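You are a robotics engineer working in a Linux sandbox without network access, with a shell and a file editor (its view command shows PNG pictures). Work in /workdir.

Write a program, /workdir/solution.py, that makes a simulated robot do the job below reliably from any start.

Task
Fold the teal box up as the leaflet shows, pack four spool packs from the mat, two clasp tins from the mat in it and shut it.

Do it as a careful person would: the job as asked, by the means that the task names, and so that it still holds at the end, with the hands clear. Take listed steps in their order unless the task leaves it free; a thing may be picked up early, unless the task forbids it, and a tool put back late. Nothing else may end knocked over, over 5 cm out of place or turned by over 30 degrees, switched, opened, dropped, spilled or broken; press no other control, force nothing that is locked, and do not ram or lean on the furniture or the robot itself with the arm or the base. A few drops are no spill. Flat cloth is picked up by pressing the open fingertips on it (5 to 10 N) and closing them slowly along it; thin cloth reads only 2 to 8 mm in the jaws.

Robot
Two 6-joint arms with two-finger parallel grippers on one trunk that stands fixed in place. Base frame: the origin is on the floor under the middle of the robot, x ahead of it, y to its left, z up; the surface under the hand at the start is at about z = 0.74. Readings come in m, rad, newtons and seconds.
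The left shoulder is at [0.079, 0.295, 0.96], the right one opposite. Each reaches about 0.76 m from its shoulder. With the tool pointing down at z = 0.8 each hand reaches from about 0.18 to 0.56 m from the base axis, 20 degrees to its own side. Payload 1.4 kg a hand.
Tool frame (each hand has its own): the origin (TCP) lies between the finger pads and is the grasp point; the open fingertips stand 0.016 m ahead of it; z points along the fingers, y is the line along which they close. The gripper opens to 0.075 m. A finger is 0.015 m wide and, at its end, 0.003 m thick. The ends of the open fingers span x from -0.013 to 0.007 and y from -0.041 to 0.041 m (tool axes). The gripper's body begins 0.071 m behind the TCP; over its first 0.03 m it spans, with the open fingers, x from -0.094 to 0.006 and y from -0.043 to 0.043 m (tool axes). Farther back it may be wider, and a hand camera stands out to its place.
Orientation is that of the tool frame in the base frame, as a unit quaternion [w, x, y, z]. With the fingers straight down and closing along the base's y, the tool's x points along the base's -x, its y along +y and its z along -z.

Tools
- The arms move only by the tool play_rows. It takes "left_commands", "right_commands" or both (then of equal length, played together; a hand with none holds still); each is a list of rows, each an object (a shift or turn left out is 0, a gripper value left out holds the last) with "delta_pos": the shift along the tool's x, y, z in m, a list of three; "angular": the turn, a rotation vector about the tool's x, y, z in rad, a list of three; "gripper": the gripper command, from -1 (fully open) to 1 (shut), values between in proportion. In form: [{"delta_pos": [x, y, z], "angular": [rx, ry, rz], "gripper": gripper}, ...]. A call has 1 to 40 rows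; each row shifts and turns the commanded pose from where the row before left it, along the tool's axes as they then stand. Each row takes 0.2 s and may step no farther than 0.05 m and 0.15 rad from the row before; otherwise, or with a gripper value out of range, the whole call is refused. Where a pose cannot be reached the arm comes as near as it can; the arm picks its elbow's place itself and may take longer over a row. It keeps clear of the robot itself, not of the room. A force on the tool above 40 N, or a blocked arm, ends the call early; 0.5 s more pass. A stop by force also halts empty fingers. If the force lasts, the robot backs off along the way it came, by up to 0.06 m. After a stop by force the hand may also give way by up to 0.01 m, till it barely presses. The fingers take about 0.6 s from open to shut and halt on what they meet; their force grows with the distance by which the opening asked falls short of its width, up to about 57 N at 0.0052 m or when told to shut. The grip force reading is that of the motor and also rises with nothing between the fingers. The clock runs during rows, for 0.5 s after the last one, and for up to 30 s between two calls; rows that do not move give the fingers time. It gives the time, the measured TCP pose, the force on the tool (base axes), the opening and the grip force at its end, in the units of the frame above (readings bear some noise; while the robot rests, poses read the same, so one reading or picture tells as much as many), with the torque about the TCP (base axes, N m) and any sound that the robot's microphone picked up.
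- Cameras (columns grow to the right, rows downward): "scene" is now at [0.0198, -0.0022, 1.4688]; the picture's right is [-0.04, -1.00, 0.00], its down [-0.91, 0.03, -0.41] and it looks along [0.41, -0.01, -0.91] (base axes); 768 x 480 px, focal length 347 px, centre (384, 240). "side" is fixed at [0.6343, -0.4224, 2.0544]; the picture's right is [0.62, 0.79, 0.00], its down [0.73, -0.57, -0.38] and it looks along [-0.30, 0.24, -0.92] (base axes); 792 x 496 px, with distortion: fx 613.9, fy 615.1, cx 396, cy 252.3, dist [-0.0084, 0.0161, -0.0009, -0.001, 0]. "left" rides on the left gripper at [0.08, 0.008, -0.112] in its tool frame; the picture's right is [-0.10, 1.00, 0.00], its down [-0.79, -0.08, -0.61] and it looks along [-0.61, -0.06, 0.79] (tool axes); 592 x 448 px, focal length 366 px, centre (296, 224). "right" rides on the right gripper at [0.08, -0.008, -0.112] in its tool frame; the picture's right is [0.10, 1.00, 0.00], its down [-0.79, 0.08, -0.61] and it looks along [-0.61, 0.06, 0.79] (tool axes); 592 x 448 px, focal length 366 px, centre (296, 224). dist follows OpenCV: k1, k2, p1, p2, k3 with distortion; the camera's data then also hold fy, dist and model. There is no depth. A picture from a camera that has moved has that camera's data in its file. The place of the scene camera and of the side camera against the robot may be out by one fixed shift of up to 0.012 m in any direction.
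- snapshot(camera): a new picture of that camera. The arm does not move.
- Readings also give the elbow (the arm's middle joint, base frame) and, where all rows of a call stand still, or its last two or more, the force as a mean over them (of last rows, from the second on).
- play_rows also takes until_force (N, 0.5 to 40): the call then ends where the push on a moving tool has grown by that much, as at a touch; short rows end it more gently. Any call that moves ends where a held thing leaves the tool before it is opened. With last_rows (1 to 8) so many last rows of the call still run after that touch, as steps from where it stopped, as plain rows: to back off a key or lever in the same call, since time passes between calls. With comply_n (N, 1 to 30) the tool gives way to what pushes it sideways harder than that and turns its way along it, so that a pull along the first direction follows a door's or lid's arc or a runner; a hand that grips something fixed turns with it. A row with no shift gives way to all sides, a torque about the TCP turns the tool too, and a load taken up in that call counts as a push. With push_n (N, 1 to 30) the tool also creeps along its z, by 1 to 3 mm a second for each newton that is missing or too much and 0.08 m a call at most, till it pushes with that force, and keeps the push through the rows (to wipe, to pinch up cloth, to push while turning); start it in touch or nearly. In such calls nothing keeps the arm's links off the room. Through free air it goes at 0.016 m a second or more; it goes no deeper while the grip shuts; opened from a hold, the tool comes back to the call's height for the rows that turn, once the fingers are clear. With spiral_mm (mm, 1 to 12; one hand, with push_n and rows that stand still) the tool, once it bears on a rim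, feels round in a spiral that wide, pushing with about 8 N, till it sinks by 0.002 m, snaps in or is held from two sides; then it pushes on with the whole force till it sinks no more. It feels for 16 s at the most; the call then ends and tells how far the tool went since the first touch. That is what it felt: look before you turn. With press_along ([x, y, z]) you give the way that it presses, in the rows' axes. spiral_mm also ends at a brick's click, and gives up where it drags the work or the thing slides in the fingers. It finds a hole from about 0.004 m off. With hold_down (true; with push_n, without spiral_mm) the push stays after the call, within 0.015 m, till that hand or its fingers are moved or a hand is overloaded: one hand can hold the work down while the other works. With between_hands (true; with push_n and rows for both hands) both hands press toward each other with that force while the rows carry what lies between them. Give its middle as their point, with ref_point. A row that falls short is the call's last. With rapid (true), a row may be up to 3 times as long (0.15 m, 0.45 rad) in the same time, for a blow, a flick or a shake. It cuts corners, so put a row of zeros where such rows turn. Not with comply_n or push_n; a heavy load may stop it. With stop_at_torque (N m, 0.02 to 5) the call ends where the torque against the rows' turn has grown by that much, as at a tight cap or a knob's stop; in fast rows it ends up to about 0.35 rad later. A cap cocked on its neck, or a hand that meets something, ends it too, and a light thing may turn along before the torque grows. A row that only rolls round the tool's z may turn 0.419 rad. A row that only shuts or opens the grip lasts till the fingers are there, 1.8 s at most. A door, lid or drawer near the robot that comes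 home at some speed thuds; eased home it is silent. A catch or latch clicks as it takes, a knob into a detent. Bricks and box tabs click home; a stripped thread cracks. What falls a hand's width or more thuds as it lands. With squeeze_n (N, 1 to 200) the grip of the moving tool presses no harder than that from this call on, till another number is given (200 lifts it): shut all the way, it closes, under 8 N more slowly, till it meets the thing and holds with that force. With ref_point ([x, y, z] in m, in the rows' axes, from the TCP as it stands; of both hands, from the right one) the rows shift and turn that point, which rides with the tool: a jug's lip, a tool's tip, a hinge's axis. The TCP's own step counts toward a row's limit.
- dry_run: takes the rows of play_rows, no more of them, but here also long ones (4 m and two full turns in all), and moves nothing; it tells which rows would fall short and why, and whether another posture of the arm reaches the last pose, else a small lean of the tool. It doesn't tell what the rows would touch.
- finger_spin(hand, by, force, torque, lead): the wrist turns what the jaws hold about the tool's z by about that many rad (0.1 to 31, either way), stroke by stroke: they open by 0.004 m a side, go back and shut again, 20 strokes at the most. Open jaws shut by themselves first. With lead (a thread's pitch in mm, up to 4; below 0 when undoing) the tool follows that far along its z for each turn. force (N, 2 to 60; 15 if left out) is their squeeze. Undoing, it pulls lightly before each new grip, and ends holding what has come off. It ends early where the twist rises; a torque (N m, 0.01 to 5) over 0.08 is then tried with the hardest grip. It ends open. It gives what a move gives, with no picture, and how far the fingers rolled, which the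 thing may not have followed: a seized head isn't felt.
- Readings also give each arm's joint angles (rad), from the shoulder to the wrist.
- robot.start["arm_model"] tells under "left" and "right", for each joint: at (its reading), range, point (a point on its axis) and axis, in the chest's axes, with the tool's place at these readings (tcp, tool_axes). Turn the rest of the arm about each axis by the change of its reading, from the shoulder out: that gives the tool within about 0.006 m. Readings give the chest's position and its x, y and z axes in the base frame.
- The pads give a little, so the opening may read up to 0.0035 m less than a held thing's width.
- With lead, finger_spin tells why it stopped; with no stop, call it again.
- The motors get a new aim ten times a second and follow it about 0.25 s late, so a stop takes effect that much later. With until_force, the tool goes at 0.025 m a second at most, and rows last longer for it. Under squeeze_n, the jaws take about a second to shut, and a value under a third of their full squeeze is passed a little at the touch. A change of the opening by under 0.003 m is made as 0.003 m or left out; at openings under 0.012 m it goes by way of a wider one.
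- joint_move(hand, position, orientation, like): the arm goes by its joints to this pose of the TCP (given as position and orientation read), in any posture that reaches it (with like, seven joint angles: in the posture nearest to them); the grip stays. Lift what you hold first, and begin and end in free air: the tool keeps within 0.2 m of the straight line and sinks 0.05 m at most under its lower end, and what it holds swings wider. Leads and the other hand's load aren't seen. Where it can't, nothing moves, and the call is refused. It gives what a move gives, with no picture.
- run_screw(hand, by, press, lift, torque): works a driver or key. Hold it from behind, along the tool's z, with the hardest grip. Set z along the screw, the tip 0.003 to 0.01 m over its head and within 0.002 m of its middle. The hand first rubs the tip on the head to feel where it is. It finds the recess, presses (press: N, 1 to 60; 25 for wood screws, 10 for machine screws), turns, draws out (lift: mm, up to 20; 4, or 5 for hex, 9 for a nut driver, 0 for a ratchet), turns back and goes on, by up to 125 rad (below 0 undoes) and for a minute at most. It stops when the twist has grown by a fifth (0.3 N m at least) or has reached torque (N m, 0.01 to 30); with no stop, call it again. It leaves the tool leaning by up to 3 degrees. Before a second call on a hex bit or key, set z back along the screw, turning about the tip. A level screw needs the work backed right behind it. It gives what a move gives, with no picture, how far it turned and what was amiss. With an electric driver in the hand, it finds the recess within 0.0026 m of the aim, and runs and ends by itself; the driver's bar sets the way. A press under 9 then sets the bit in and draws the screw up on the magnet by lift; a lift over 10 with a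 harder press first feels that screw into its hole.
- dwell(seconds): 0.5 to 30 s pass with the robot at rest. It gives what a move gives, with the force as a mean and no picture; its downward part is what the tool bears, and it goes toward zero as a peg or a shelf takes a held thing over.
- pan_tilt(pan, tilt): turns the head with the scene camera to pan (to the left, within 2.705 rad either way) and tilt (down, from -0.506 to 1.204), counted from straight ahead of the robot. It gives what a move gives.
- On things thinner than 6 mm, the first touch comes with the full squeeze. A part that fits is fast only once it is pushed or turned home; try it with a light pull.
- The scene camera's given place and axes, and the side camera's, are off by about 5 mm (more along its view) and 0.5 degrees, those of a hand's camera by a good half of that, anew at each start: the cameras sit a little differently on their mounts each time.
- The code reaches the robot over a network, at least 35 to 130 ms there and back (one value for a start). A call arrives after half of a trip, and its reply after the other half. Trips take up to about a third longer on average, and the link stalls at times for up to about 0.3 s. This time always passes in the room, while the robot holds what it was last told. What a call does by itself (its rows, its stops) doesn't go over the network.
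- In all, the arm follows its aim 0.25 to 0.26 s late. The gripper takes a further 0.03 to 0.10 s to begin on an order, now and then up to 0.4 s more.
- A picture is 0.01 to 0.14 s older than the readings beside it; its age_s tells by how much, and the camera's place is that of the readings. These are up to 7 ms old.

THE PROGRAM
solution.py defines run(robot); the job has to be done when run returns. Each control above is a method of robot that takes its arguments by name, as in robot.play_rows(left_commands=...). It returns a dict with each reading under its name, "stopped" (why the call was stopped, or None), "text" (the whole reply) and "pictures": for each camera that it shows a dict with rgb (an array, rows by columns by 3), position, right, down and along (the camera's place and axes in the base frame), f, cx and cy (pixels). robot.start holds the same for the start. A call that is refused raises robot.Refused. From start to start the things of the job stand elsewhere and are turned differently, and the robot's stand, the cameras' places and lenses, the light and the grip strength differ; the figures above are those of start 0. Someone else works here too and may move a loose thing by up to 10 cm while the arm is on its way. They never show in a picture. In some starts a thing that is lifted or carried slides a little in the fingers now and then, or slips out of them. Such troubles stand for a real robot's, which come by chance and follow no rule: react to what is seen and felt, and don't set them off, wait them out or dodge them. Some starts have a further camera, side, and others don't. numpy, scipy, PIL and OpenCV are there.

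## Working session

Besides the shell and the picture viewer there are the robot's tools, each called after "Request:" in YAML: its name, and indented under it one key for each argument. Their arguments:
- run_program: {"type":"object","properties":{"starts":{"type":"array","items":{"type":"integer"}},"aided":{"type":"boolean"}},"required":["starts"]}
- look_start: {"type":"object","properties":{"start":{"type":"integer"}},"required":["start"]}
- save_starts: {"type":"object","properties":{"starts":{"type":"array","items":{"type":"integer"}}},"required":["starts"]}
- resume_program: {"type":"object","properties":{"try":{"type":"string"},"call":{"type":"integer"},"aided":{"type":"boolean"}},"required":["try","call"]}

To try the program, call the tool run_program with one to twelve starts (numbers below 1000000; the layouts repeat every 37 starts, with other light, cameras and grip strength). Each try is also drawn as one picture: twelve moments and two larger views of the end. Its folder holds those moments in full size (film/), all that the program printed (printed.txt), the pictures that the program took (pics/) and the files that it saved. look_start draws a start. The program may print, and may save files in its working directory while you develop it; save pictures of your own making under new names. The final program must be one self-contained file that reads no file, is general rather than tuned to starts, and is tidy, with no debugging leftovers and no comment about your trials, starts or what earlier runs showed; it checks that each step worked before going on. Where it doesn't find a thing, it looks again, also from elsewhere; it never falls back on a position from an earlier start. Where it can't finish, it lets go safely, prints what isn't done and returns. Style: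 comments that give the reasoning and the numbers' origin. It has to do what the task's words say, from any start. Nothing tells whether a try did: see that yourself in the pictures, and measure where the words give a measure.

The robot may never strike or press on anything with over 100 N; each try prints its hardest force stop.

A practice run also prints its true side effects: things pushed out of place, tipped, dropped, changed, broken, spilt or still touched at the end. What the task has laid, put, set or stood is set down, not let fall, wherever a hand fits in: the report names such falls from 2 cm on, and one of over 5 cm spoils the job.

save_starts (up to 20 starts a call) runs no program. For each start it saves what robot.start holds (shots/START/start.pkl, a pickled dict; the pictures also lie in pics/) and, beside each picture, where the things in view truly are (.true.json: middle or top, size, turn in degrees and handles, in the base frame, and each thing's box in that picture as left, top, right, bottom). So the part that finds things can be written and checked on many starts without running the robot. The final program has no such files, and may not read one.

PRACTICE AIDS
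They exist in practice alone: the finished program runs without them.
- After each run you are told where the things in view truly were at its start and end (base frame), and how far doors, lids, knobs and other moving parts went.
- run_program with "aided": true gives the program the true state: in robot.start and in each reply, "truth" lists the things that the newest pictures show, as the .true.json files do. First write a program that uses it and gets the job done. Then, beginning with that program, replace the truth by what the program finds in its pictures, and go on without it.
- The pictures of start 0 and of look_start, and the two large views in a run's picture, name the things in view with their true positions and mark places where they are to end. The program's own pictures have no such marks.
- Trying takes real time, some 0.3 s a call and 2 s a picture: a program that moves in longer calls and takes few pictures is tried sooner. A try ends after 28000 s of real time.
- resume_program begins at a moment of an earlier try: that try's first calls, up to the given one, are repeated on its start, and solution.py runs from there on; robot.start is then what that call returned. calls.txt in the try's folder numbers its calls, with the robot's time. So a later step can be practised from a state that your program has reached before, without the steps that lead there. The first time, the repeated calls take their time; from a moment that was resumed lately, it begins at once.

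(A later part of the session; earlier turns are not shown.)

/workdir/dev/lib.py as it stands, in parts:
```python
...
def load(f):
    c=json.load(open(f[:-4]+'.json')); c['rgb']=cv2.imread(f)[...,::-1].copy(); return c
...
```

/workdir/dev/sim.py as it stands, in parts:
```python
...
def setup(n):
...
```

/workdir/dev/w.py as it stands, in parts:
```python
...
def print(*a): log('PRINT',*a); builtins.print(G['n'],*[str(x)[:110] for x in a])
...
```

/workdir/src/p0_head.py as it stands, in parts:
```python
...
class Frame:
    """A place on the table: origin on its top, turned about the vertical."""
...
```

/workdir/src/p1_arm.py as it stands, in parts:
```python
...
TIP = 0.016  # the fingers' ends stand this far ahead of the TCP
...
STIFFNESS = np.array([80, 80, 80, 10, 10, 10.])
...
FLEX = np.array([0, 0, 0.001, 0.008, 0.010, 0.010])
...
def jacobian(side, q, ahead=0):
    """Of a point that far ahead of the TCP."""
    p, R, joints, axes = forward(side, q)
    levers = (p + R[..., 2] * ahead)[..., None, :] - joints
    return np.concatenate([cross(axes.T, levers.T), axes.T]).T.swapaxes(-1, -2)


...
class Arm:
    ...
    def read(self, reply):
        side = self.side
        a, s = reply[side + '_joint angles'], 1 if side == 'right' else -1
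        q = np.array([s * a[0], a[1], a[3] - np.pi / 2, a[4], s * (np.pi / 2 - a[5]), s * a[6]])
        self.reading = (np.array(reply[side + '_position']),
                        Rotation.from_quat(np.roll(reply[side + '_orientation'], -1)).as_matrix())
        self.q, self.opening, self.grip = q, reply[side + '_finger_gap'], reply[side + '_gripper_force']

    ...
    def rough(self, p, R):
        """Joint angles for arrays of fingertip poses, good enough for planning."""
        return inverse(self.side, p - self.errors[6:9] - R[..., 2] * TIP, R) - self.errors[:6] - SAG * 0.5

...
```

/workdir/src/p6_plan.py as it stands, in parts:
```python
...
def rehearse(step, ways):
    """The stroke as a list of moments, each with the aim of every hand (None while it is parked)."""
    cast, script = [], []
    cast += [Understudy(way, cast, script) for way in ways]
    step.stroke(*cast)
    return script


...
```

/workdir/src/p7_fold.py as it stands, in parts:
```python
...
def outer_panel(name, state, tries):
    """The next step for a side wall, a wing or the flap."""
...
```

```bash
cd /workdir; cat > dev/c12.py <<'EOF'
import sys; sys.argv=sys.argv[:1]
exec(open('/workdir/dev/sim.py').read())
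b=setup(9)
for name,ang,tries in(('far wall',0,0),('far wall',0,1),('near wall',0,0)):
  print(name,'crack' if tries else 'lift')
  for pose in[(0.33,-0.158,-23),(0.397,-0.15,7),(0.33,-0.15,7),(0.33,-0.3,7),(0.4,-0.3,7),(0.4,-0.44,7),(0.268,-0.44,7),(0.45,-0.3,7),(0.45,-0.3,40),(0.45,-0.3,-40)]:
    st=outer_panel(name,{**b.box,name:ang},tries); out=[]
    for way in st.ways[0]:
        if way.lean==30: continue
        aims=[a for a, in rehearse(st,[way]) if np.linalg.norm(a.push[:3])>8]; F=Frame(*pose); arm=b.arms['right']; L=[]
        for a in map(F.outward,aims):
            q=arm.rough(a.p,a.R); w=(a.push@jacobian('right',q,TIP))*(1/STIFFNESS+FLEX); L.append(np.linalg.norm((jacobian('right',q)@w).reshape(2,3),axis=1)/(0.088,0.29))
        L=np.array(L); out.append('%+d,%d: %.2f %.2f'%(way.flip,way.lean,*L.max(0)))
    print('  ',pose,' | '.join(out))
EOF
python3 dev/c12.py; cat /tmp/w/simA.txt
```

```text
far wall lift
   (0.33, -0.158, -23) +1,0: 0.87 0.94 | +1,15: 1.13 1.19 | -1,0: 1.34 1.47 | -1,15: 1.06 1.23
   (0.397, -0.15, 7) +1,0: 1.44 1.37 | +1,15: 1.67 1.58 | -1,0: 1.70 1.62 | -1,15: 1.62 1.60
   (0.33, -0.15, 7) +1,0: 1.23 1.25 | +1,15: 1.49 1.49 | -1,0: 1.56 1.57 | -1,15: 1.44 1.51
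   (0.33, -0.3, 7) +1,0: 1.42 1.46 | +1,15: 1.47 1.54 | -1,0: 1.31 1.36 | -1,15: 1.49 1.53
   (0.4, -0.3, 7) +1,0: 1.59 1.54 | +1,15: 1.62 1.60 | -1,0: 1.49 1.44 | -1,15: 1.64 1.60
   (0.4, -0.44, 7) +1,0: 1.67 1.62 | +1,15: 1.49 1.52 | -1,0: 1.29 1.24 | -1,15: 1.56 1.49
   (0.268, -0.44, 7) +1,0: 1.35 1.48 | +1,15: 1.10 1.30 | -1,0: 0.88 0.99 | -1,15: 1.17 1.26
   (0.45, -0.3, 7) +1,0: 1.72 1.59 | +1,15: 1.74 1.65 | -1,0: 1.61 1.50 | -1,15: 1.76 1.64
   (0.45, -0.3, 40) +1,0: 1.64 1.61 | +1,15: 1.40 1.44 | -1,0: 1.20 1.14 | -1,15: 1.47 1.40
   (0.45, -0.3, -40) +1,0: 1.19 1.13 | +1,15: 1.47 1.40 | -1,0: 1.64 1.61 | -1,15: 1.39 1.44
far wall crack
   (0.33, -0.158, -23) +1,0: 0.91 0.84 | +1,15: 1.21 1.15 | -1,0: 1.32 1.27 | -1,15: 1.01 0.96
   (0.397, -0.15, 7) +1,0: 1.35 1.19 | +1,15: 1.50 1.34 | -1,0: 1.51 1.35 | -1,15: 1.42 1.27
   (0.33, -0.15, 7) +1,0: 1.17 1.09 | +1,15: 1.36 1.26 | -1,0: 1.38 1.29 | -1,15: 1.26 1.18
   (0.33, -0.3, 7) +1,0: 1.26 1.20 | +1,15: 1.25 1.20 | -1,0: 1.19 1.14 | -1,15: 1.28 1.23
   (0.4, -0.3, 7) +1,0: 1.42 1.29 | +1,15: 1.40 1.27 | -1,0: 1.35 1.22 | -1,15: 1.43 1.30
   (0.4, -0.44, 7) +1,0: 1.52 1.37 | +1,15: 1.33 1.19 | -1,0: 1.25 1.09 | -1,15: 1.46 1.31
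   (0.268, -0.44, 7) +1,0: 1.26 1.23 | +1,15: 1.01 0.99 | -1,0: 0.90 0.88 | -1,15: 1.18 1.15
   (0.45, -0.3, 7) +1,0: 1.54 1.34 | +1,15: 1.51 1.33 | -1,0: 1.47 1.27 | -1,15: 1.55 1.36
   (0.45, -0.3, 40) +1,0: 1.55 1.38 | +1,15: 1.29 1.13 | -1,0: 1.21 1.01 | -1,15: 1.46 1.29
   (0.45, -0.3, -40) +1,0: 1.21 1.02 | +1,15: 1.46 1.29 | -1,0: 1.55 1.38 | -1,15: 1.29 1.13
near wall lift
   (0.33, -0.158, -23) +1,0: 0.57 0.71 | +1,15: 0.68 0.78 | -1,0: 0.75 0.94 | -1,15: 0.63 0.85
   (0.397, -0.15, 7) +1,0: 0.84 0.93 | +1,15: 0.90 0.99 | -1,0: 0.93 1.03 | -1,15: 0.88 1.01
   (0.33, -0.15, 7) +1,0: 0.83 0.96 | +1,15: 0.89 1.02 | -1,0: 0.92 1.08 | -1,15: 0.86 1.05
   (0.33, -0.3, 7) +1,0: 0.96 1.14 | +1,15: 0.95 1.14 | -1,0: 0.94 1.10 | -1,15: 0.96 1.12
   (0.4, -0.3, 7) +1,0: 0.94 1.06 | +1,15: 0.92 1.07 | -1,0: 0.90 1.02 | -1,15: 0.93 1.05
   (0.4, -0.44, 7) +1,0: 0.89 1.00 | +1,15: 0.80 0.95 | -1,0: 0.75 0.83 | -1,15: 0.84 0.91
   (0.268, -0.44, 7) +1,0: 0.82 1.05 | +1,15: 0.72 0.98 | -1,0: 0.68 0.85 | -1,15: 0.77 0.92
   (0.45, -0.3, 7) +1,0: 0.93 1.01 | +1,15: 0.92 1.01 | -1,0: 0.90 0.96 | -1,15: 0.93 1.00
   (0.45, -0.3, 40) +1,0: 0.85 0.93 | +1,15: 0.74 0.86 | -1,0: 0.67 0.71 | -1,15: 0.78 0.80
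   (0.45, -0.3, -40) +1,0: 0.67 0.71 | +1,15: 0.79 0.80 | -1,0: 0.85 0.93 | -1,15: 0.74 0.86
9 FAIL only 0 of the 6 items are packed edge 0.233 steps,slides,relays [23, 8, 30] worst (0.99, 'far back ear') bad 0 rows 7171 cpu 37
2 ok edge 0.278 steps,slides,relays [24, 9, 2] worst (0.69, 'far back ear') bad 0 rows 5445 cpu 37
```

```bash
cd /workdir; cat dev/f6.py | cut -c1-220 | head -90; grep -n -i -E "0\.085|0\.28" dev/l2.py | cut -c1-240; sed -n '/STEP far wall/,$p' runs/098_start9/log.txt | grep -v travel | cut -c1-150 | head -32
```

```text
def ang(b,name): return ([t['now'] for t in b.last['truth'] if t['name']=='teal box '+name]+[0])[0]
OPEN=0.078
def leaned(x,lean): return tool(-UP,x)@Ry(D(-lean))
class Crease:
    def __init__(s,o,e,x,L,lean=0):
        s.o,s.e,s.L=np.array(o),np.array(e),L; s.a=np.cross(e,UP); s.R0=leaned(x,lean); s.sy=np.sign(s.R0[:,1]@e)
    def at(s,d,t,g,N=0,dz=0,cmd=None,k=1,H=0):
        """inner tip d inside the hinge, tilt t (deg), true gap g"""
        R=expm(s.a*D(t))@s.R0; half=R[:,1]*s.sy*g/2; F=-UP*N-s.e*H
        return (s.o-s.e*d+UP*(0.003+dz+0.002*max(0,np.sin(D(t))))+half,R,max(0,(g if cmd is None else cmd)-0.003),np.r_[F,np.cross(-half*k,F)])
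    def grip(s,t,r,g=0,N=0):
        """tips astride the panel r from the hinge, the panel along the fingers"""
        R=expm(s.a*D(t))@s.R0; w=UP*np.cos(D(t))-s.e*np.sin(D(t))
        return (s.o+UP*0.0015+w*r,R,g,-N*(w+UP)/2)
    def inner(s,A):
        p,R=A.pose(); g=A.gap_now+0.003; q=p-R[:,1]*s.sy*g/2-s.o
        return -q@s.e,q[2],np.degrees(np.arctan2(R[:,1]@UP*s.sy,R[:,1]@s.e*s.sy)),g
def tell(b,C,tag,h):
    A=b.arm[h]; d,z,t,g=C.inner(A); print(b.n,tag,'d%.0f z%.0f t%.0f g%.0f/%.0f H%.0f N%.0f'%(d*1000,z*1000,t,g*1000,A.gf,A.F@C.e,A.F[2]),b.truth())
def land(b,h,C,d,g,N,first,up=0,k=0.3):
    A=b.arm[h]; t=-np.degrees(0.003/g)
    if first: b.jgo(**{h:C.at(d,t,g,0,0.03+up)})
    b.go(**{h:C.at(d,t,g,0,0.008)},v=0.01,gv=0.012); e=C.inner(A)[0]-d
    b.go(**{h:[C.at(d-e,t,g,0,-0.004),C.at(d-e,t,g,N,-0.004,k=k)]},v=0.008); return C.inner(A)[0],t
def letgo(b,h,C,N):
    A=b.arm[h]; d,_,t,g=C.inner(A); A.gap=A.gap_now; d=max(d,0)
    b.go(**{h:[C.at(d,t*0.8,min(OPEN,g+0.025),N/3,-0.004),C.at(d+0.004,t*0.5,OPEN,0,0.004),C.at(d+0.008,0,OPEN,0,0.01)]},gv=0.012,w=0.14,squeeze_n=200); tell(b,C,'   off',h)
def crack(b,h,C,first=True,N=19,S=14,H=4,top=15):
    go=lambda x,**kw: b.go(**{h:x},**kw); z=-0.004; g0=min(OPEN,C.L+0.030)
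    d,t0=land(b,h,C,g0-C.L-0.006,g0,N,first); cmd=d+C.L-0.012
    go([C.at(d,t0,g0,N,z,k=0.3,cmd=cmd,H=H)]*3,gv=0.005,squeeze_n=S); tell(b,C,'shut',h)
    d,_,_,g=C.inner(b.arm[h]); go([C.at(d,t,g,N,z,cmd=cmd,H=H) for t in np.arange(t0+1,top,1.2)],gv=1,squeeze_n=S); tell(b,C,' crack',h); letgo(b,h,C,N)
def valley(b,h,C,th0,top,first=False,N=14,S=12,H=3):
    go=lambda x,**kw: b.go(**{h:x},**kw); z=-0.004; out=C.L*np.cos(D(th0)); g0=C.L+0.016
    d,t0=land(b,h,C,0.008,g0,6,first,C.L*np.sin(D(th0))); g=out-0.002; cmd=g-0.002
    go([C.at(0,t0,g+0.003,6,z,k=0.6,H=1),C.at(-0.002,t0,g,N,z,cmd=cmd,H=H)]+[C.at(-0.002,t0,g,N,z,cmd=cmd,H=H)]*2,gv=0.0045,squeeze_n=S); tell(b,C,'shut',h)
    d,_,_,g=C.inner(b.arm[h]); W=[C.at(d,t,g,N,z,cmd=cmd,H=H) for t in np.linspace(t0,top,int(top/3)+2)[1:]]
    go(W+[W[-1]]*8,gv=1,squeeze_n=S); tell(b,C,' valley',h); letgo(b,h,C,N)
def erect(b,h,C,th0,top,first=False,hold=3,dbg=0):
    A=b.arm[h]; go=lambda x,**kw: b.go(**{h:x},**kw); out=C.L*np.cos(D(th0)); o=min(0.026,C.L*np.sin(D(th0))-0.001); z0=C.L*np.sin(D(th0))-0.001-o; g0=out+0.020; t=-2
    if first: b.jgo(**{h:C.at(0.008,t,g0,0,0.03+C.L*np.sin(D(th0)))})
    go(C.at(0.008,t,g0,0,z0+0.008),v=0.01,gv=0.012); e=C.inner(A)[0]-0.008; go(C.at(0.008-e,t,g0,3*(z0==0),z0-0.003),v=0.008)
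    W=[]
    for g in np.r_[np.arange(g0-0.004,0.004,-0.0035),0.003]:
        th=max(D(th0),np.arctan2(o,g-0.003)); x=min(C.L*np.cos(th)+0.0015,(out+g)/2+0.002) if th>D(th0) else (out+g)/2+0.001
        W.append(C.at(g-x,t,g,4,C.L*np.sin(th)-o-0.007,k=0))
    for k in range(0,len(W),dbg or 99):
        go(W[k:k+(dbg or 99)],gv=1,squeeze_n=200); tell(b,C,' erect',h)
    r=C.L-o-0.003; W=[C.grip(t,r,0,4) for t in np.linspace(0,top,int(top/5)+2)]
    go(W+[W[-1]]*int(hold/0.2),w=0.11); tell(b,C,' top',h)
    go([C.grip(top*0.4,r+0.002),C.grip(0,r+0.004,0.04),C.grip(0,C.L+0.025,0.04)],w=0.12,gv=0.012,v=0.02); tell(b,C,'   off',h)
def most(A,C,t1):
    while t1>0 and any(A.solve(*x[:2]) is None for x in(C.at(0,t1+2,0.05),C.grip(t1+2,0.03))): t1-=2
    return t1
def rise(b,h,dz=0.07):
    p,R=b.arm[h].goal; b.go(**{h:(p+UP*dz,R)},v=0.025)
def pin(b,h,p,R,N,gap=0):
    go=lambda x,**kw: b.go(**{h:x},**kw)
    b.jgo(**{h:(p+UP*0.08,R,gap)}); go((p+UP*0.008,R,gap),v=0.012); go([(p-UP*0.004,R,gap),(p-UP*0.004,R,gap,-UP*N)],v=0.008); b.say('pin',h)
def unpin(b,h,up=0.08):
    p,R=b.arm[h].goal; b.go(**{h:[(p,R),(p+UP*up,R)]},v=0.02)
def start(robot):
    b=Bot(robot); cal9(b); b.jgo(left=PARK['left'],right=PARK['right']); b.r.pan_tilt(pan=-0.2,tilt=1.152); b.snap('scene'); b.jgo(right=PARK['right']); return b
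def carry(b,h,B,T,side=-1,v=0.0,wall=81,xs=-1):
    A=b.arm[h]; off=0.035/np.tan(D(wall))
    def at(F,z,g,o=0): return (F.p((0.0965+o)*side,v,z),tool(-UP,F.v*xs),g)
    b.jgo(**{h:at(B,0.075,0.05,off)}); b.go(**{h:[at(B,0.03,0.05,off),at(B,0.03,0)]},gv=0.012,squeeze_n=25)
    b.go(**{h:at(T,0.03,0)},v=0.012,w=0.05); b.go(**{h:[at(T,0.03,0.045,off/2),at(T,0.08,0.045,off/2)]},gv=0.012,squeeze_n=200); b.say('carried',h)
    if type(b.r.r).__name__=='Mock': b.r.r.place(T)
class Ear:
    def __init__(s,B,su,sv,flip,P,Q):
        s.P,s.Q=B.u*su,-B.v*sv; s.o=B.p(0.0965*su,0.083*sv,0.003); s.flip=flip; s.pin=s.o-P*s.P+Q*s.Q
    def at(s,psi,g,N=0,dz=0,cmd=None,H=0):
        e=s.P*np.cos(D(psi))-s.Q*np.sin(D(psi)); a=np.cross(e,UP); t=7; R=expm(a*D(t))@tool(-UP,a*s.flip)@Ry(D(-22)); half=(e*np.cos(D(t))+UP*np.sin(D(t)))*g/2; F=-UP*N-e*H
        return (s.pin+UP*dz+half,R,max(0,(g if cmd is None else cmd)-0.003),np.r_[F,np.cross(-half,F)])
    def tip(s,A):
        p,R=A.pose(); y=R[:,1]*np.sign(R[:,1]@(s.P*0.3-s.Q*0.9)); return p-y*(A.gap_now+0.003)/2
def earpath(P,Q,a0,w=0.021):
    a1=90+np.degrees(np.arctan2(Q,P))-3; out=[]; pin=np.array([-P,Q]); far=lambda a,r:np.array([-r*np.sin(D(a))+0.0015*np.cos(D(a)),-r*np.cos(D(a))-0.0015*np.sin(D(a))])-pin
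    r0=max(r for r in np.arange(0.02,0.0405,0.001) if np.hypot(*far(a0,r))<0.074)
    for a in np.linspace(a0,a1,int((a1-a0)/13)+2):
        c=far(a,r0-0.005*min(1,(a-a0)/60)); g=np.sqrt(max(1e-6,c@c-w*w)); psi=np.degrees(np.arctan2(-c[1],c[0])-np.arctan2(w,g))
        if a>psi or (out and psi<out[-1][0]): psi=min(max(a,out[-1][0]),a1-18); g=(P*np.cos(D(a))+Q*np.sin(D(a))+0.0015-w*abs(np.sin(D(a-psi)))*(a<psi))/np.cos(D(a-psi))
        out.append((psi,g+0.005))
    return [(out[0][0]-16,OPEN)]+out
def ear(b,h,B,su,sv,P,Q,a0=-12,N=17,H=3):
    A=b.arm[h]; go=lambda x,**kw: b.go(**{h:x},**kw); z=-0.004; path=earpath(P,Q,a0); p0,p1=path[0][0],path[-1][0]
    def margin(E):
        Q=[A.solve(*E.at(p,g,0,dz)[:2]) for p,g in path for dz in(0,0.075)]
        return -9 if any(q is None for q in Q) else min(min(q[2]+0.92,(q-QLO).min(),(QHI-q).min()) for q in Q)
15:    cap=0.085
46:            tw=jac(s.h,q)@push; push=push*min(1,s.cap/np.linalg.norm(tw[:3]),0.28/np.linalg.norm(tw[3:]))
128:    b.R.dq=D([0.28,-1.52,0.1,-5.94,0.32,-2.74]); b.R.shift=np.array([-24.05,0,-0.4])/1000; b.R.mr=D([-0.43,0.13,0.16]); b.R.mt=np.array([-0.2,-2.8,-0.3])/1000
STEP far wall m=1.35 s=1.05 r-1,0 fW=12
78 195s land:1381<prise:1398 R(112 3 6) e(-5 3 -3) g75.0/0 F(-3 -0 3) [397 -143 7] 
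79 198s land:1383<prise:1398 R(110 4 4) e(-11 4 6) g74.4/0 F(-13 -2 24) [397 -143 7] 
80 200s prise:1400<crack:1409 R(114 2 3) e(3 2 6) g63.4/7 F(-4 -1 12) [395 -143 6] fW=2
81 203s prise:1403<crack:1409 R(113 3 13) e(0 3 5) g61.6/0 F(9 1 8) [395 -143 6] 
82 207s let_go:1391<crack:1410 R(113 -2 63) e(0 -2 -0) g74.8/0 F(-1 1 -4) [395 -143 6] 
85 LOOK [397 -150 7] nfe=-3 nbe=-3 FW=2 wt=-2 | err [-0 0 0] nbe=-3 | items 6 0 ov 0.99 11s/288s
STEP far wall m=1.58 s=0.99 r+1,30 fW=12
89 224s land:1381<lift:1416 R(122 4 9) e(-1 4 -0) g65.8/0 F(1 -0 3) [395 -143 6] 
90 226s land:1383<lift:1416 R(120 5 4) e(-4 5 7) g65.8/0 F(-11 -2 14) [395 -143 6] 
91 229s lift:1419<stroke:1471 R(123 4 5) e(-1 4 7) g46.9/7 F(-6 -1 15) [394 -143 6] 
92 235s lift:1423<stroke:1471 R(105 3 22) e(-11 3 5) g45.1/0 F(-4 -3 16) [382 -144 6] 
93 238s let_go:1391<lift:1424 R(119 -1 64) e(1 -1 1) g75.0/0 F(-1 1 -4) [384 -143 5] 
96 LOOK [386 -150 6] nfe=-3 nbe=-3 wt=-3 | err [0 -1 1] nbe=-3 | items 6 0 ov 0.99 9s/330s
STEP far wall m=2.21 s=1.15 r-1,0 fW=12
100 255s land:1381<prise:1398 R(113 3 8) e(-4 3 -2) g75.0/0 F(-1 -1 2) [384 -143 5] 
101 258s land:1383<prise:1398 R(116 2 2) e(-5 2 4) g74.1/0 F(-13 -2 26) [386 -143 5] 
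102 260s prise:1400<crack:1409 R(117 3 3) e(0 3 6) g66.0/14 F(7 1 12) [387 -143 5] 
103 264s prise:1403<crack:1409 R(113 1 11) e(-3 1 3) g55.7/0 F(8 1 8) [386 -143 5] 
104 268s let_go:1391<crack:1410 R(116 -2 64) e(0 -2 1) g75.0/0 F(-1 0 -4) [385 -143 5] 
107 LOOK [387 -150 5] ffe=2 nfe=-3 fbe=2 nbe=-3 wt=-3 | err [0 0 0] nbe=-3 | items 6 0 ov 0.99 9s/367s
STEP far wall m=1.92 s=1.14 r-1,0 fW=12
111 285s land:1381<lift:1416 R(122 9 12) e(-1 9 2) g66.0/0 F(1 1 4) [385 -143 5] 
112 287s land:1383<lift:1416 R(121 9 2) e(-2 9 5) g66.0/0 F(2 0 12) [385 -143 5] 
113 289s lift:1419<stroke:1471 R(123 9 3) e(-1 9 5) g47.7/8 F(-7 -1 18) [385 -143 5] 
114 295s lift:1423<stroke:1471 R(102 4 20) e(-14 4 3) g45.8/0 F(-3 -0 15) [368 -149 5] 
115 298s let_go:1391<lift:1424 R(114 -1 64) e(-1 -1 1) g74.6/0 F(-2 -0 -4) [373 -149 4] 
118 LOOK [375 -156 5] nfe=-3 fbe=2 nbe=-3 FW=2 wt=-3 | err [0 -0 0] nbe=-3 | items 6 0 ov 0.99 8s/403s
STEP far wall m=2.09 s=1.15 r-1,0 fW=12
122 314s land:1381<prise:1398 R(116 7 10) e(-1 7 1) g74.6/0 F(2 1 3) [373 -149 4] 
123 318s land:1383<prise:1398 R(112 6 0) e(-6 6 3) g73.9/0 F(-9 -2 27) [373 -149 4] 
124 319s prise:1400<crack:1409 R(113 5 3) e(1 5 5) g68.9/11 F(13 1 12) [375 -149 4] fW=2
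```

```bash
cd /workdir; for s in 0 13 26; do grep -E "STEP|land:1383|prise:|lift:14(19|23)" runs/098_start$s/log.txt | grep -v let_go | cut -c1-130 | sed 's/<[a-z]*:[0-9]*//' | head -$([ $s = 0 ] && echo 12 || echo 9); done; grep -A12 "STEP near wall" runs/098_start0/log.txt | grep -v travel | cut -c1-140 | tail -7; cat /tmp/w/simA.txt
```

```text
STEP far wall m=2.72 s=1.15 r+1,0 fW=11
77 200s land:1381 R(115 4 10) e(-2 4 1) g74.4/0 F(1 -0 3) [339 -163 -22] 
78 203s land:1383 R(114 1 1) e(-5 1 4) g73.9/0 F(-10 -5 26) [339 -164 -22] 
79 205s prise:1400 R(115 2 3) e(0 2 5) g69.1/12 F(11 3 14) [341 -164 -22] 
80 209s prise:1403 R(113 2 13) e(-0 2 5) g67.5/11 F(9 3 15) [340 -164 -22] fW=23
STEP far wall m=2.14 s=1.15 r+1,0 fW=15
89 231s land:1383 R(119 0 1) e(-5 0 3) g66.1/0 F(-2 -1 13) [340 -164 -23] fW=5
90 234s lift:1419 R(119 1 1) e(-5 1 3) g59.4/8 F(-1 -2 14) [343 -165 -23] fW=5
91 239s lift:1423 R(107 0 25) e(-4 0 4) g48.6/12 F(0 -1 21) [332 -162 -22] fW=46
STEP far wall m=2.53 s=1.15 r+1,0 fW=27
100 262s land:1383 R(117 -1 1) e(-8 -1 4) g65.6/0 F(-8 -6 11) [335 -162 -22] fW=19
101 265s lift:1419 R(119 1 2) e(-4 1 4) g48.2/14 F(6 2 10) [335 -161 -22] fW=20
STEP near wall m=0.49 s=0.49 r-1,0 nW=14
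79 194s land:1381 R(-119 0 10) e(-2 0 0) g74.9/0 F(0 1 3) [489 -252 -21] 
80 197s land:1383 R(-120 -1 1) e(-6 -1 3) g74.9/0 F(-1 1 28) [489 -252 -21] 
81 199s prise:1400 R(-122 0 2) e(-2 0 4) g58.3/9 F(1 4 14) [486 -251 -21] 
82 202s prise:1403 R(-123 -1 10) e(-1 -1 3) g57.4/12 F(-11 -3 23) [486 -251 -21] nW=19
STEP near wall m=0.65 s=0.55 r-1,30 nW=17
91 225s land:1383 R(-124 1 5) e(-2 1 7) g66.0/0 F(2 -3 21) [488 -252 -21] nW=3
92 227s lift:1419 R(-124 2 5) e(-0 2 7) g48.7/10 F(-1 -1 17) [486 -250 -22] nW=2
93 233s lift:1423 R(-117 0 24) e(0 0 6) g48.7/9 F(-10 -1 20) [486 -250 -22] nW=47
STEP drag m=5.33 s=1.13 r+1,0 [513 -400 13] 
STEP near wall m=1.32 s=1.05 r+1,0 nW=13
88 213s land:1381 R(-116 2 11) e(1 2 1) g74.8/0 F(-0 -2 4) [509 -391 17] 
89 216s land:1383 R(-120 3 -2) e(-3 3 0) g74.5/0 F(3 -1 27) [509 -391 17] 
90 218s prise:1400 R(-124 2 1) e(-4 2 3) g56.8/10 F(-0 -1 14) [507 -392 17] 
91 222s prise:1403 R(-124 3 8) e(-0 3 1) g56.0/14 F(-10 4 23) [507 -392 17] nW=18
STEP near wall m=1.57 s=0.99 r+1,30 nW=15
100 240s land:1383 R(-125 1 4) e(-3 1 6) g65.8/0 F(-4 3 19) [509 -391 17] nW=2
101 242s lift:1419 R(-123 -0 4) e(1 -0 6) g49.3/8 F(2 -0 13) [509 -391 17] nW=3
171 449s lift:1419<stroke:1471 R(-128 -1 6) e(-4 -1 8) g51.5/8 F(-0 3 18) [365 -159 -24] 
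172 455s lift:1423<stroke:1471 R(-123 -2 25) e(-2 -2 6) g48.3/11 F(-7 -3 18) [365 -159 -24] fW=83 nW=44
173 458s let_go:1391<lift:1424 R(-128 2 63) e(-1 2 0) g73.1/0 F(1 -0 -4) [365 -159 -24] fW=83 nW=19
176 LOOK [357 -155 -24] fW=-17 nW=18 ffe=14 fbe=13 nbe=-4 wt=5 BW=-3 lid=4 ng=10 | err [1 -1 1] fbe=25 nbe=-4 BW=-3 lid=4 ng=10 | items 6 0 
STEP far wall m=2.25 s=1.05 r+1,30 fW=-5
180 475s land:1381<lift:1416 R(121 2 10) e(-2 2 1) g66.1/0 F(-0 0 3) [365 -159 -24] fW=83 ffe=-12 fbe=-12
181 477s land:1383<lift:1416 R(121 2 4) e(-4 2 6) g65.8/0 F(-10 -5 14) [366 -159 -24] fW=83 ffe=-12 fbe=-12
9 FAIL only 0 of the 6 items are packed edge 0.233 steps,slides,relays [23, 8, 30] worst (0.99, 'far back ear') bad 0 rows 7171 cpu 37
2 ok edge 0.278 steps,slides,relays [24, 9, 2] worst (0.69, 'far back ear') bad 0 rows 5445 cpu 37
7 FAIL the back wall is not up edge 0.279 steps,slides,relays [22, 9, 0] worst (0.79, 'near wall') bad 0 rows 3753 cpu 33
8 FAIL the front wall is not locked edge 0.328 steps,slides,relays [10, 4, 0] worst (1.21, 'near back ear') bad 0 rows 1967 cpu 16
14 ok edge 0.282 steps,slides,relays [24, 7, 1] worst (0.98, 'near wall') bad 0 rows 5083 cpu 43
15 FAIL only 1 of the 6 items are packed edge 0.228 steps,slides,relays [23, 6, 29] worst (0.8, 'front wall') bad 0 rows 7215 cpu 34
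```

```bash
cd /workdir; ps aux --sort=-%cpu | head -4 | cut -c1-200; cat /tmp/w/simA.txt | tail -14; tail -12 /tmp/w/sim7.txt | cut -c1-75; tail -7 /tmp/w/sim8.txt | cut -c1-75; python3 -c "
import pickle;F=pickle.load(open('dev/furniture.pkl','rb'))
for n in sorted(F): print(n,'%.2f'%F[n][0],[round(float(x),2) for x in F[n][1]] if F[n][1] else None,end='; ')"
```

```text
USER       PID %CPU %MEM    VSZ   RSS TTY      STAT START   TIME COMMAND
root         1  0.2  0.3  67020 14260 ?        S<Ll 05:36   1:37 /process_api --firecracker-init --addr 0.0.0.0:2024 --max-ws-buffer-size 32768 --block-local-connections --log-vsock-port 5002 --contro
9 FAIL only 0 of the 6 items are packed edge 0.233 steps,slides,relays [23, 8, 30] worst (0.99, 'far back ear') bad 0 rows 7171 cpu 37
2 ok edge 0.278 steps,slides,relays [24, 9, 2] worst (0.69, 'far back ear') bad 0 rows 5445 cpu 37
7 FAIL the back wall is not up edge 0.279 steps,slides,relays [22, 9, 0] worst (0.79, 'near wall') bad 0 rows 3753 cpu 33
8 FAIL the front wall is not locked edge 0.328 steps,slides,relays [10, 4, 0] worst (1.21, 'near back ear') bad 0 rows 1967 cpu 16
14 ok edge 0.282 steps,slides,relays [24, 7, 1] worst (0.98, 'near wall') bad 0 rows 5083 cpu 43
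15 FAIL only 1 of the 6 items are packed edge 0.228 steps,slides,relays [23, 6, 29] worst (0.8, 'front wall') bad 0 rows 7215 cpu 34
16 ok edge 0.320 steps,slides,relays [24, 11, 1] worst (0.77, 'far back ear') bad 0 rows 5608 cpu 45
   inner wall     m=1.71 s=1.01 l-1,30/r-1,24 box(434 -190 2) arms 63 slack
   flap           m=3.35 s=1.15 r+1,0 box(434 -190 2) arms 564 slack 0.14 f
   flap           m=3.35 s=1.15 r+1,0 box(434 -190 2) arms 564 slack 0.14 f
   flap           m=3.52 s=1.15 r+1,0 box(434 -190 2) arms 564 slack 0.14 f
   near wing      m=0.90 s=0.90 r-1,0 box(434 -190 2) arms 557 slack 0.11 f
   near wing      m=0.96 s=0.96 r-1,0 box(434 -190 2) arms 557 slack 0.11 f
   carry          m=3.50 s=1.15 r-1,0 box(494 -215 -62) arms 456 slack 0.14
   far wing       m=2.34 s=1.15 r+1,0 box(494 -215 -62) arms 541 slack 0.14
   far wing       m=2.34 s=1.15 r+1,0 box(494 -215 -62) arms 541 slack 0.14
   far wing       m=0.87 s=0.87 r+1,0 box(494 -215 -62) arms 499 slack 0.14
   carry          m=2.80 s=1.11 r+1,0 box(494 -340 -126) arms 564 slack 0.1
   near wing      m=2.12 s=1.15 r-1,0 box(494 -340 -126) arms 464 slack 0.1
   carry          m=2.62 s=1.11 r+1,0 box(468 -115 -52) arms 477 slack 0.14
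   near wall      m=2.65 s=1.07 r-1,15 box(468 -115 -52) arms 383 slack 0.1
   near front ear m=1.21 s=0.94 l-1,20/r+1,0 box(468 -115 -52) arms 164 sla
   near back ear  m=1.21 s=0.94 l-1,20/r+1,0 box(468 -115 -52) arms 20 slac
   carry          m=2.73 s=1.11 r+1,0 box(483 -190 -132) arms 521 slack 0.1
   far front ear  m=2.23 s=1.11 r-1,0/l+1,0 box(483 -190 -132) arms 106 sla
   far back ear   m=1.32 s=0.98 r-1,0/l+1,0 box(483 -190 -132) arms 28 slac
0 0.18 [0.55, -0.42, 0.11]; 1 0.28 [0.65, -0.46, 0.08]; 2 0.28 [0.66, -0.45, 0.14]; 3 0.20 [0.56, -0.41, 0.1]; 4 0.23 [0.6, -0.51, -0.07]; 5 0.24 [0.61, -0.41, 0.12]; 6 0.22 [0.64, 0.02, 0.27]; 7 0.28 [0.64, -0.57, -0.04]; 8 0.33 [0.72, -0.23, 0.22]; 9 0.23 [0.62, -0.36, 0.17]; 10 0.23 [0.61, -0.29, 0.1]; 11 0.24 [0.55, -0.46, 0.01]; 12 0.19 [0.68, -0.2, 0.06]; 13 0.32 [0.66, -0.51, 0.03]; 14 0.28 [0.67, -0.14, 0.12]; 15 0.23 [0.57, -0.37, 0.14]; 16 0.32 [0.7, -0.46, 0.07]; 17 0.33 [0.72, -0.26, 0.19]; 18 0.33 [0.73, -0.2, 0.11]; 19 0.28 [0.64, -0.33, 0.06]; 20 0.33 [0.71, -0.19, 0.14]; 21 0.24 [0.62, -0.54, -0.0]; 22 0.34 [0.72, -0.1, 0.15]; 23 0.28 [0.65, -0.49, 0.05]; 24 0.19 [0.54, -0.43, 0.1]; 25 0.22 [0.64, -0.3, 0.17]; 26 0.33 [0.7, -0.54, -0.01]; 27 0.32 [0.71, -0.14, 0.11]; 28 0.23 [0.62, -0.41, 0.16]; 29 0.38 [0.74, -0.42, 0.13]; 30 0.28 [0.64, -0.47, 0.07]; 31 0.18 [0.56, -0.41, 0.13]; 32 0.19 [0.54, -0.47, 0.05]; 33 0.23 [0.61, -0.45, 0.07]; 34 0.33 [0.77, -0.45, 0.15]; 35 0.19 [0.65, -0.39, -0.01]; 36 0.20 [0.57, -0.41, 0.14]; 
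```

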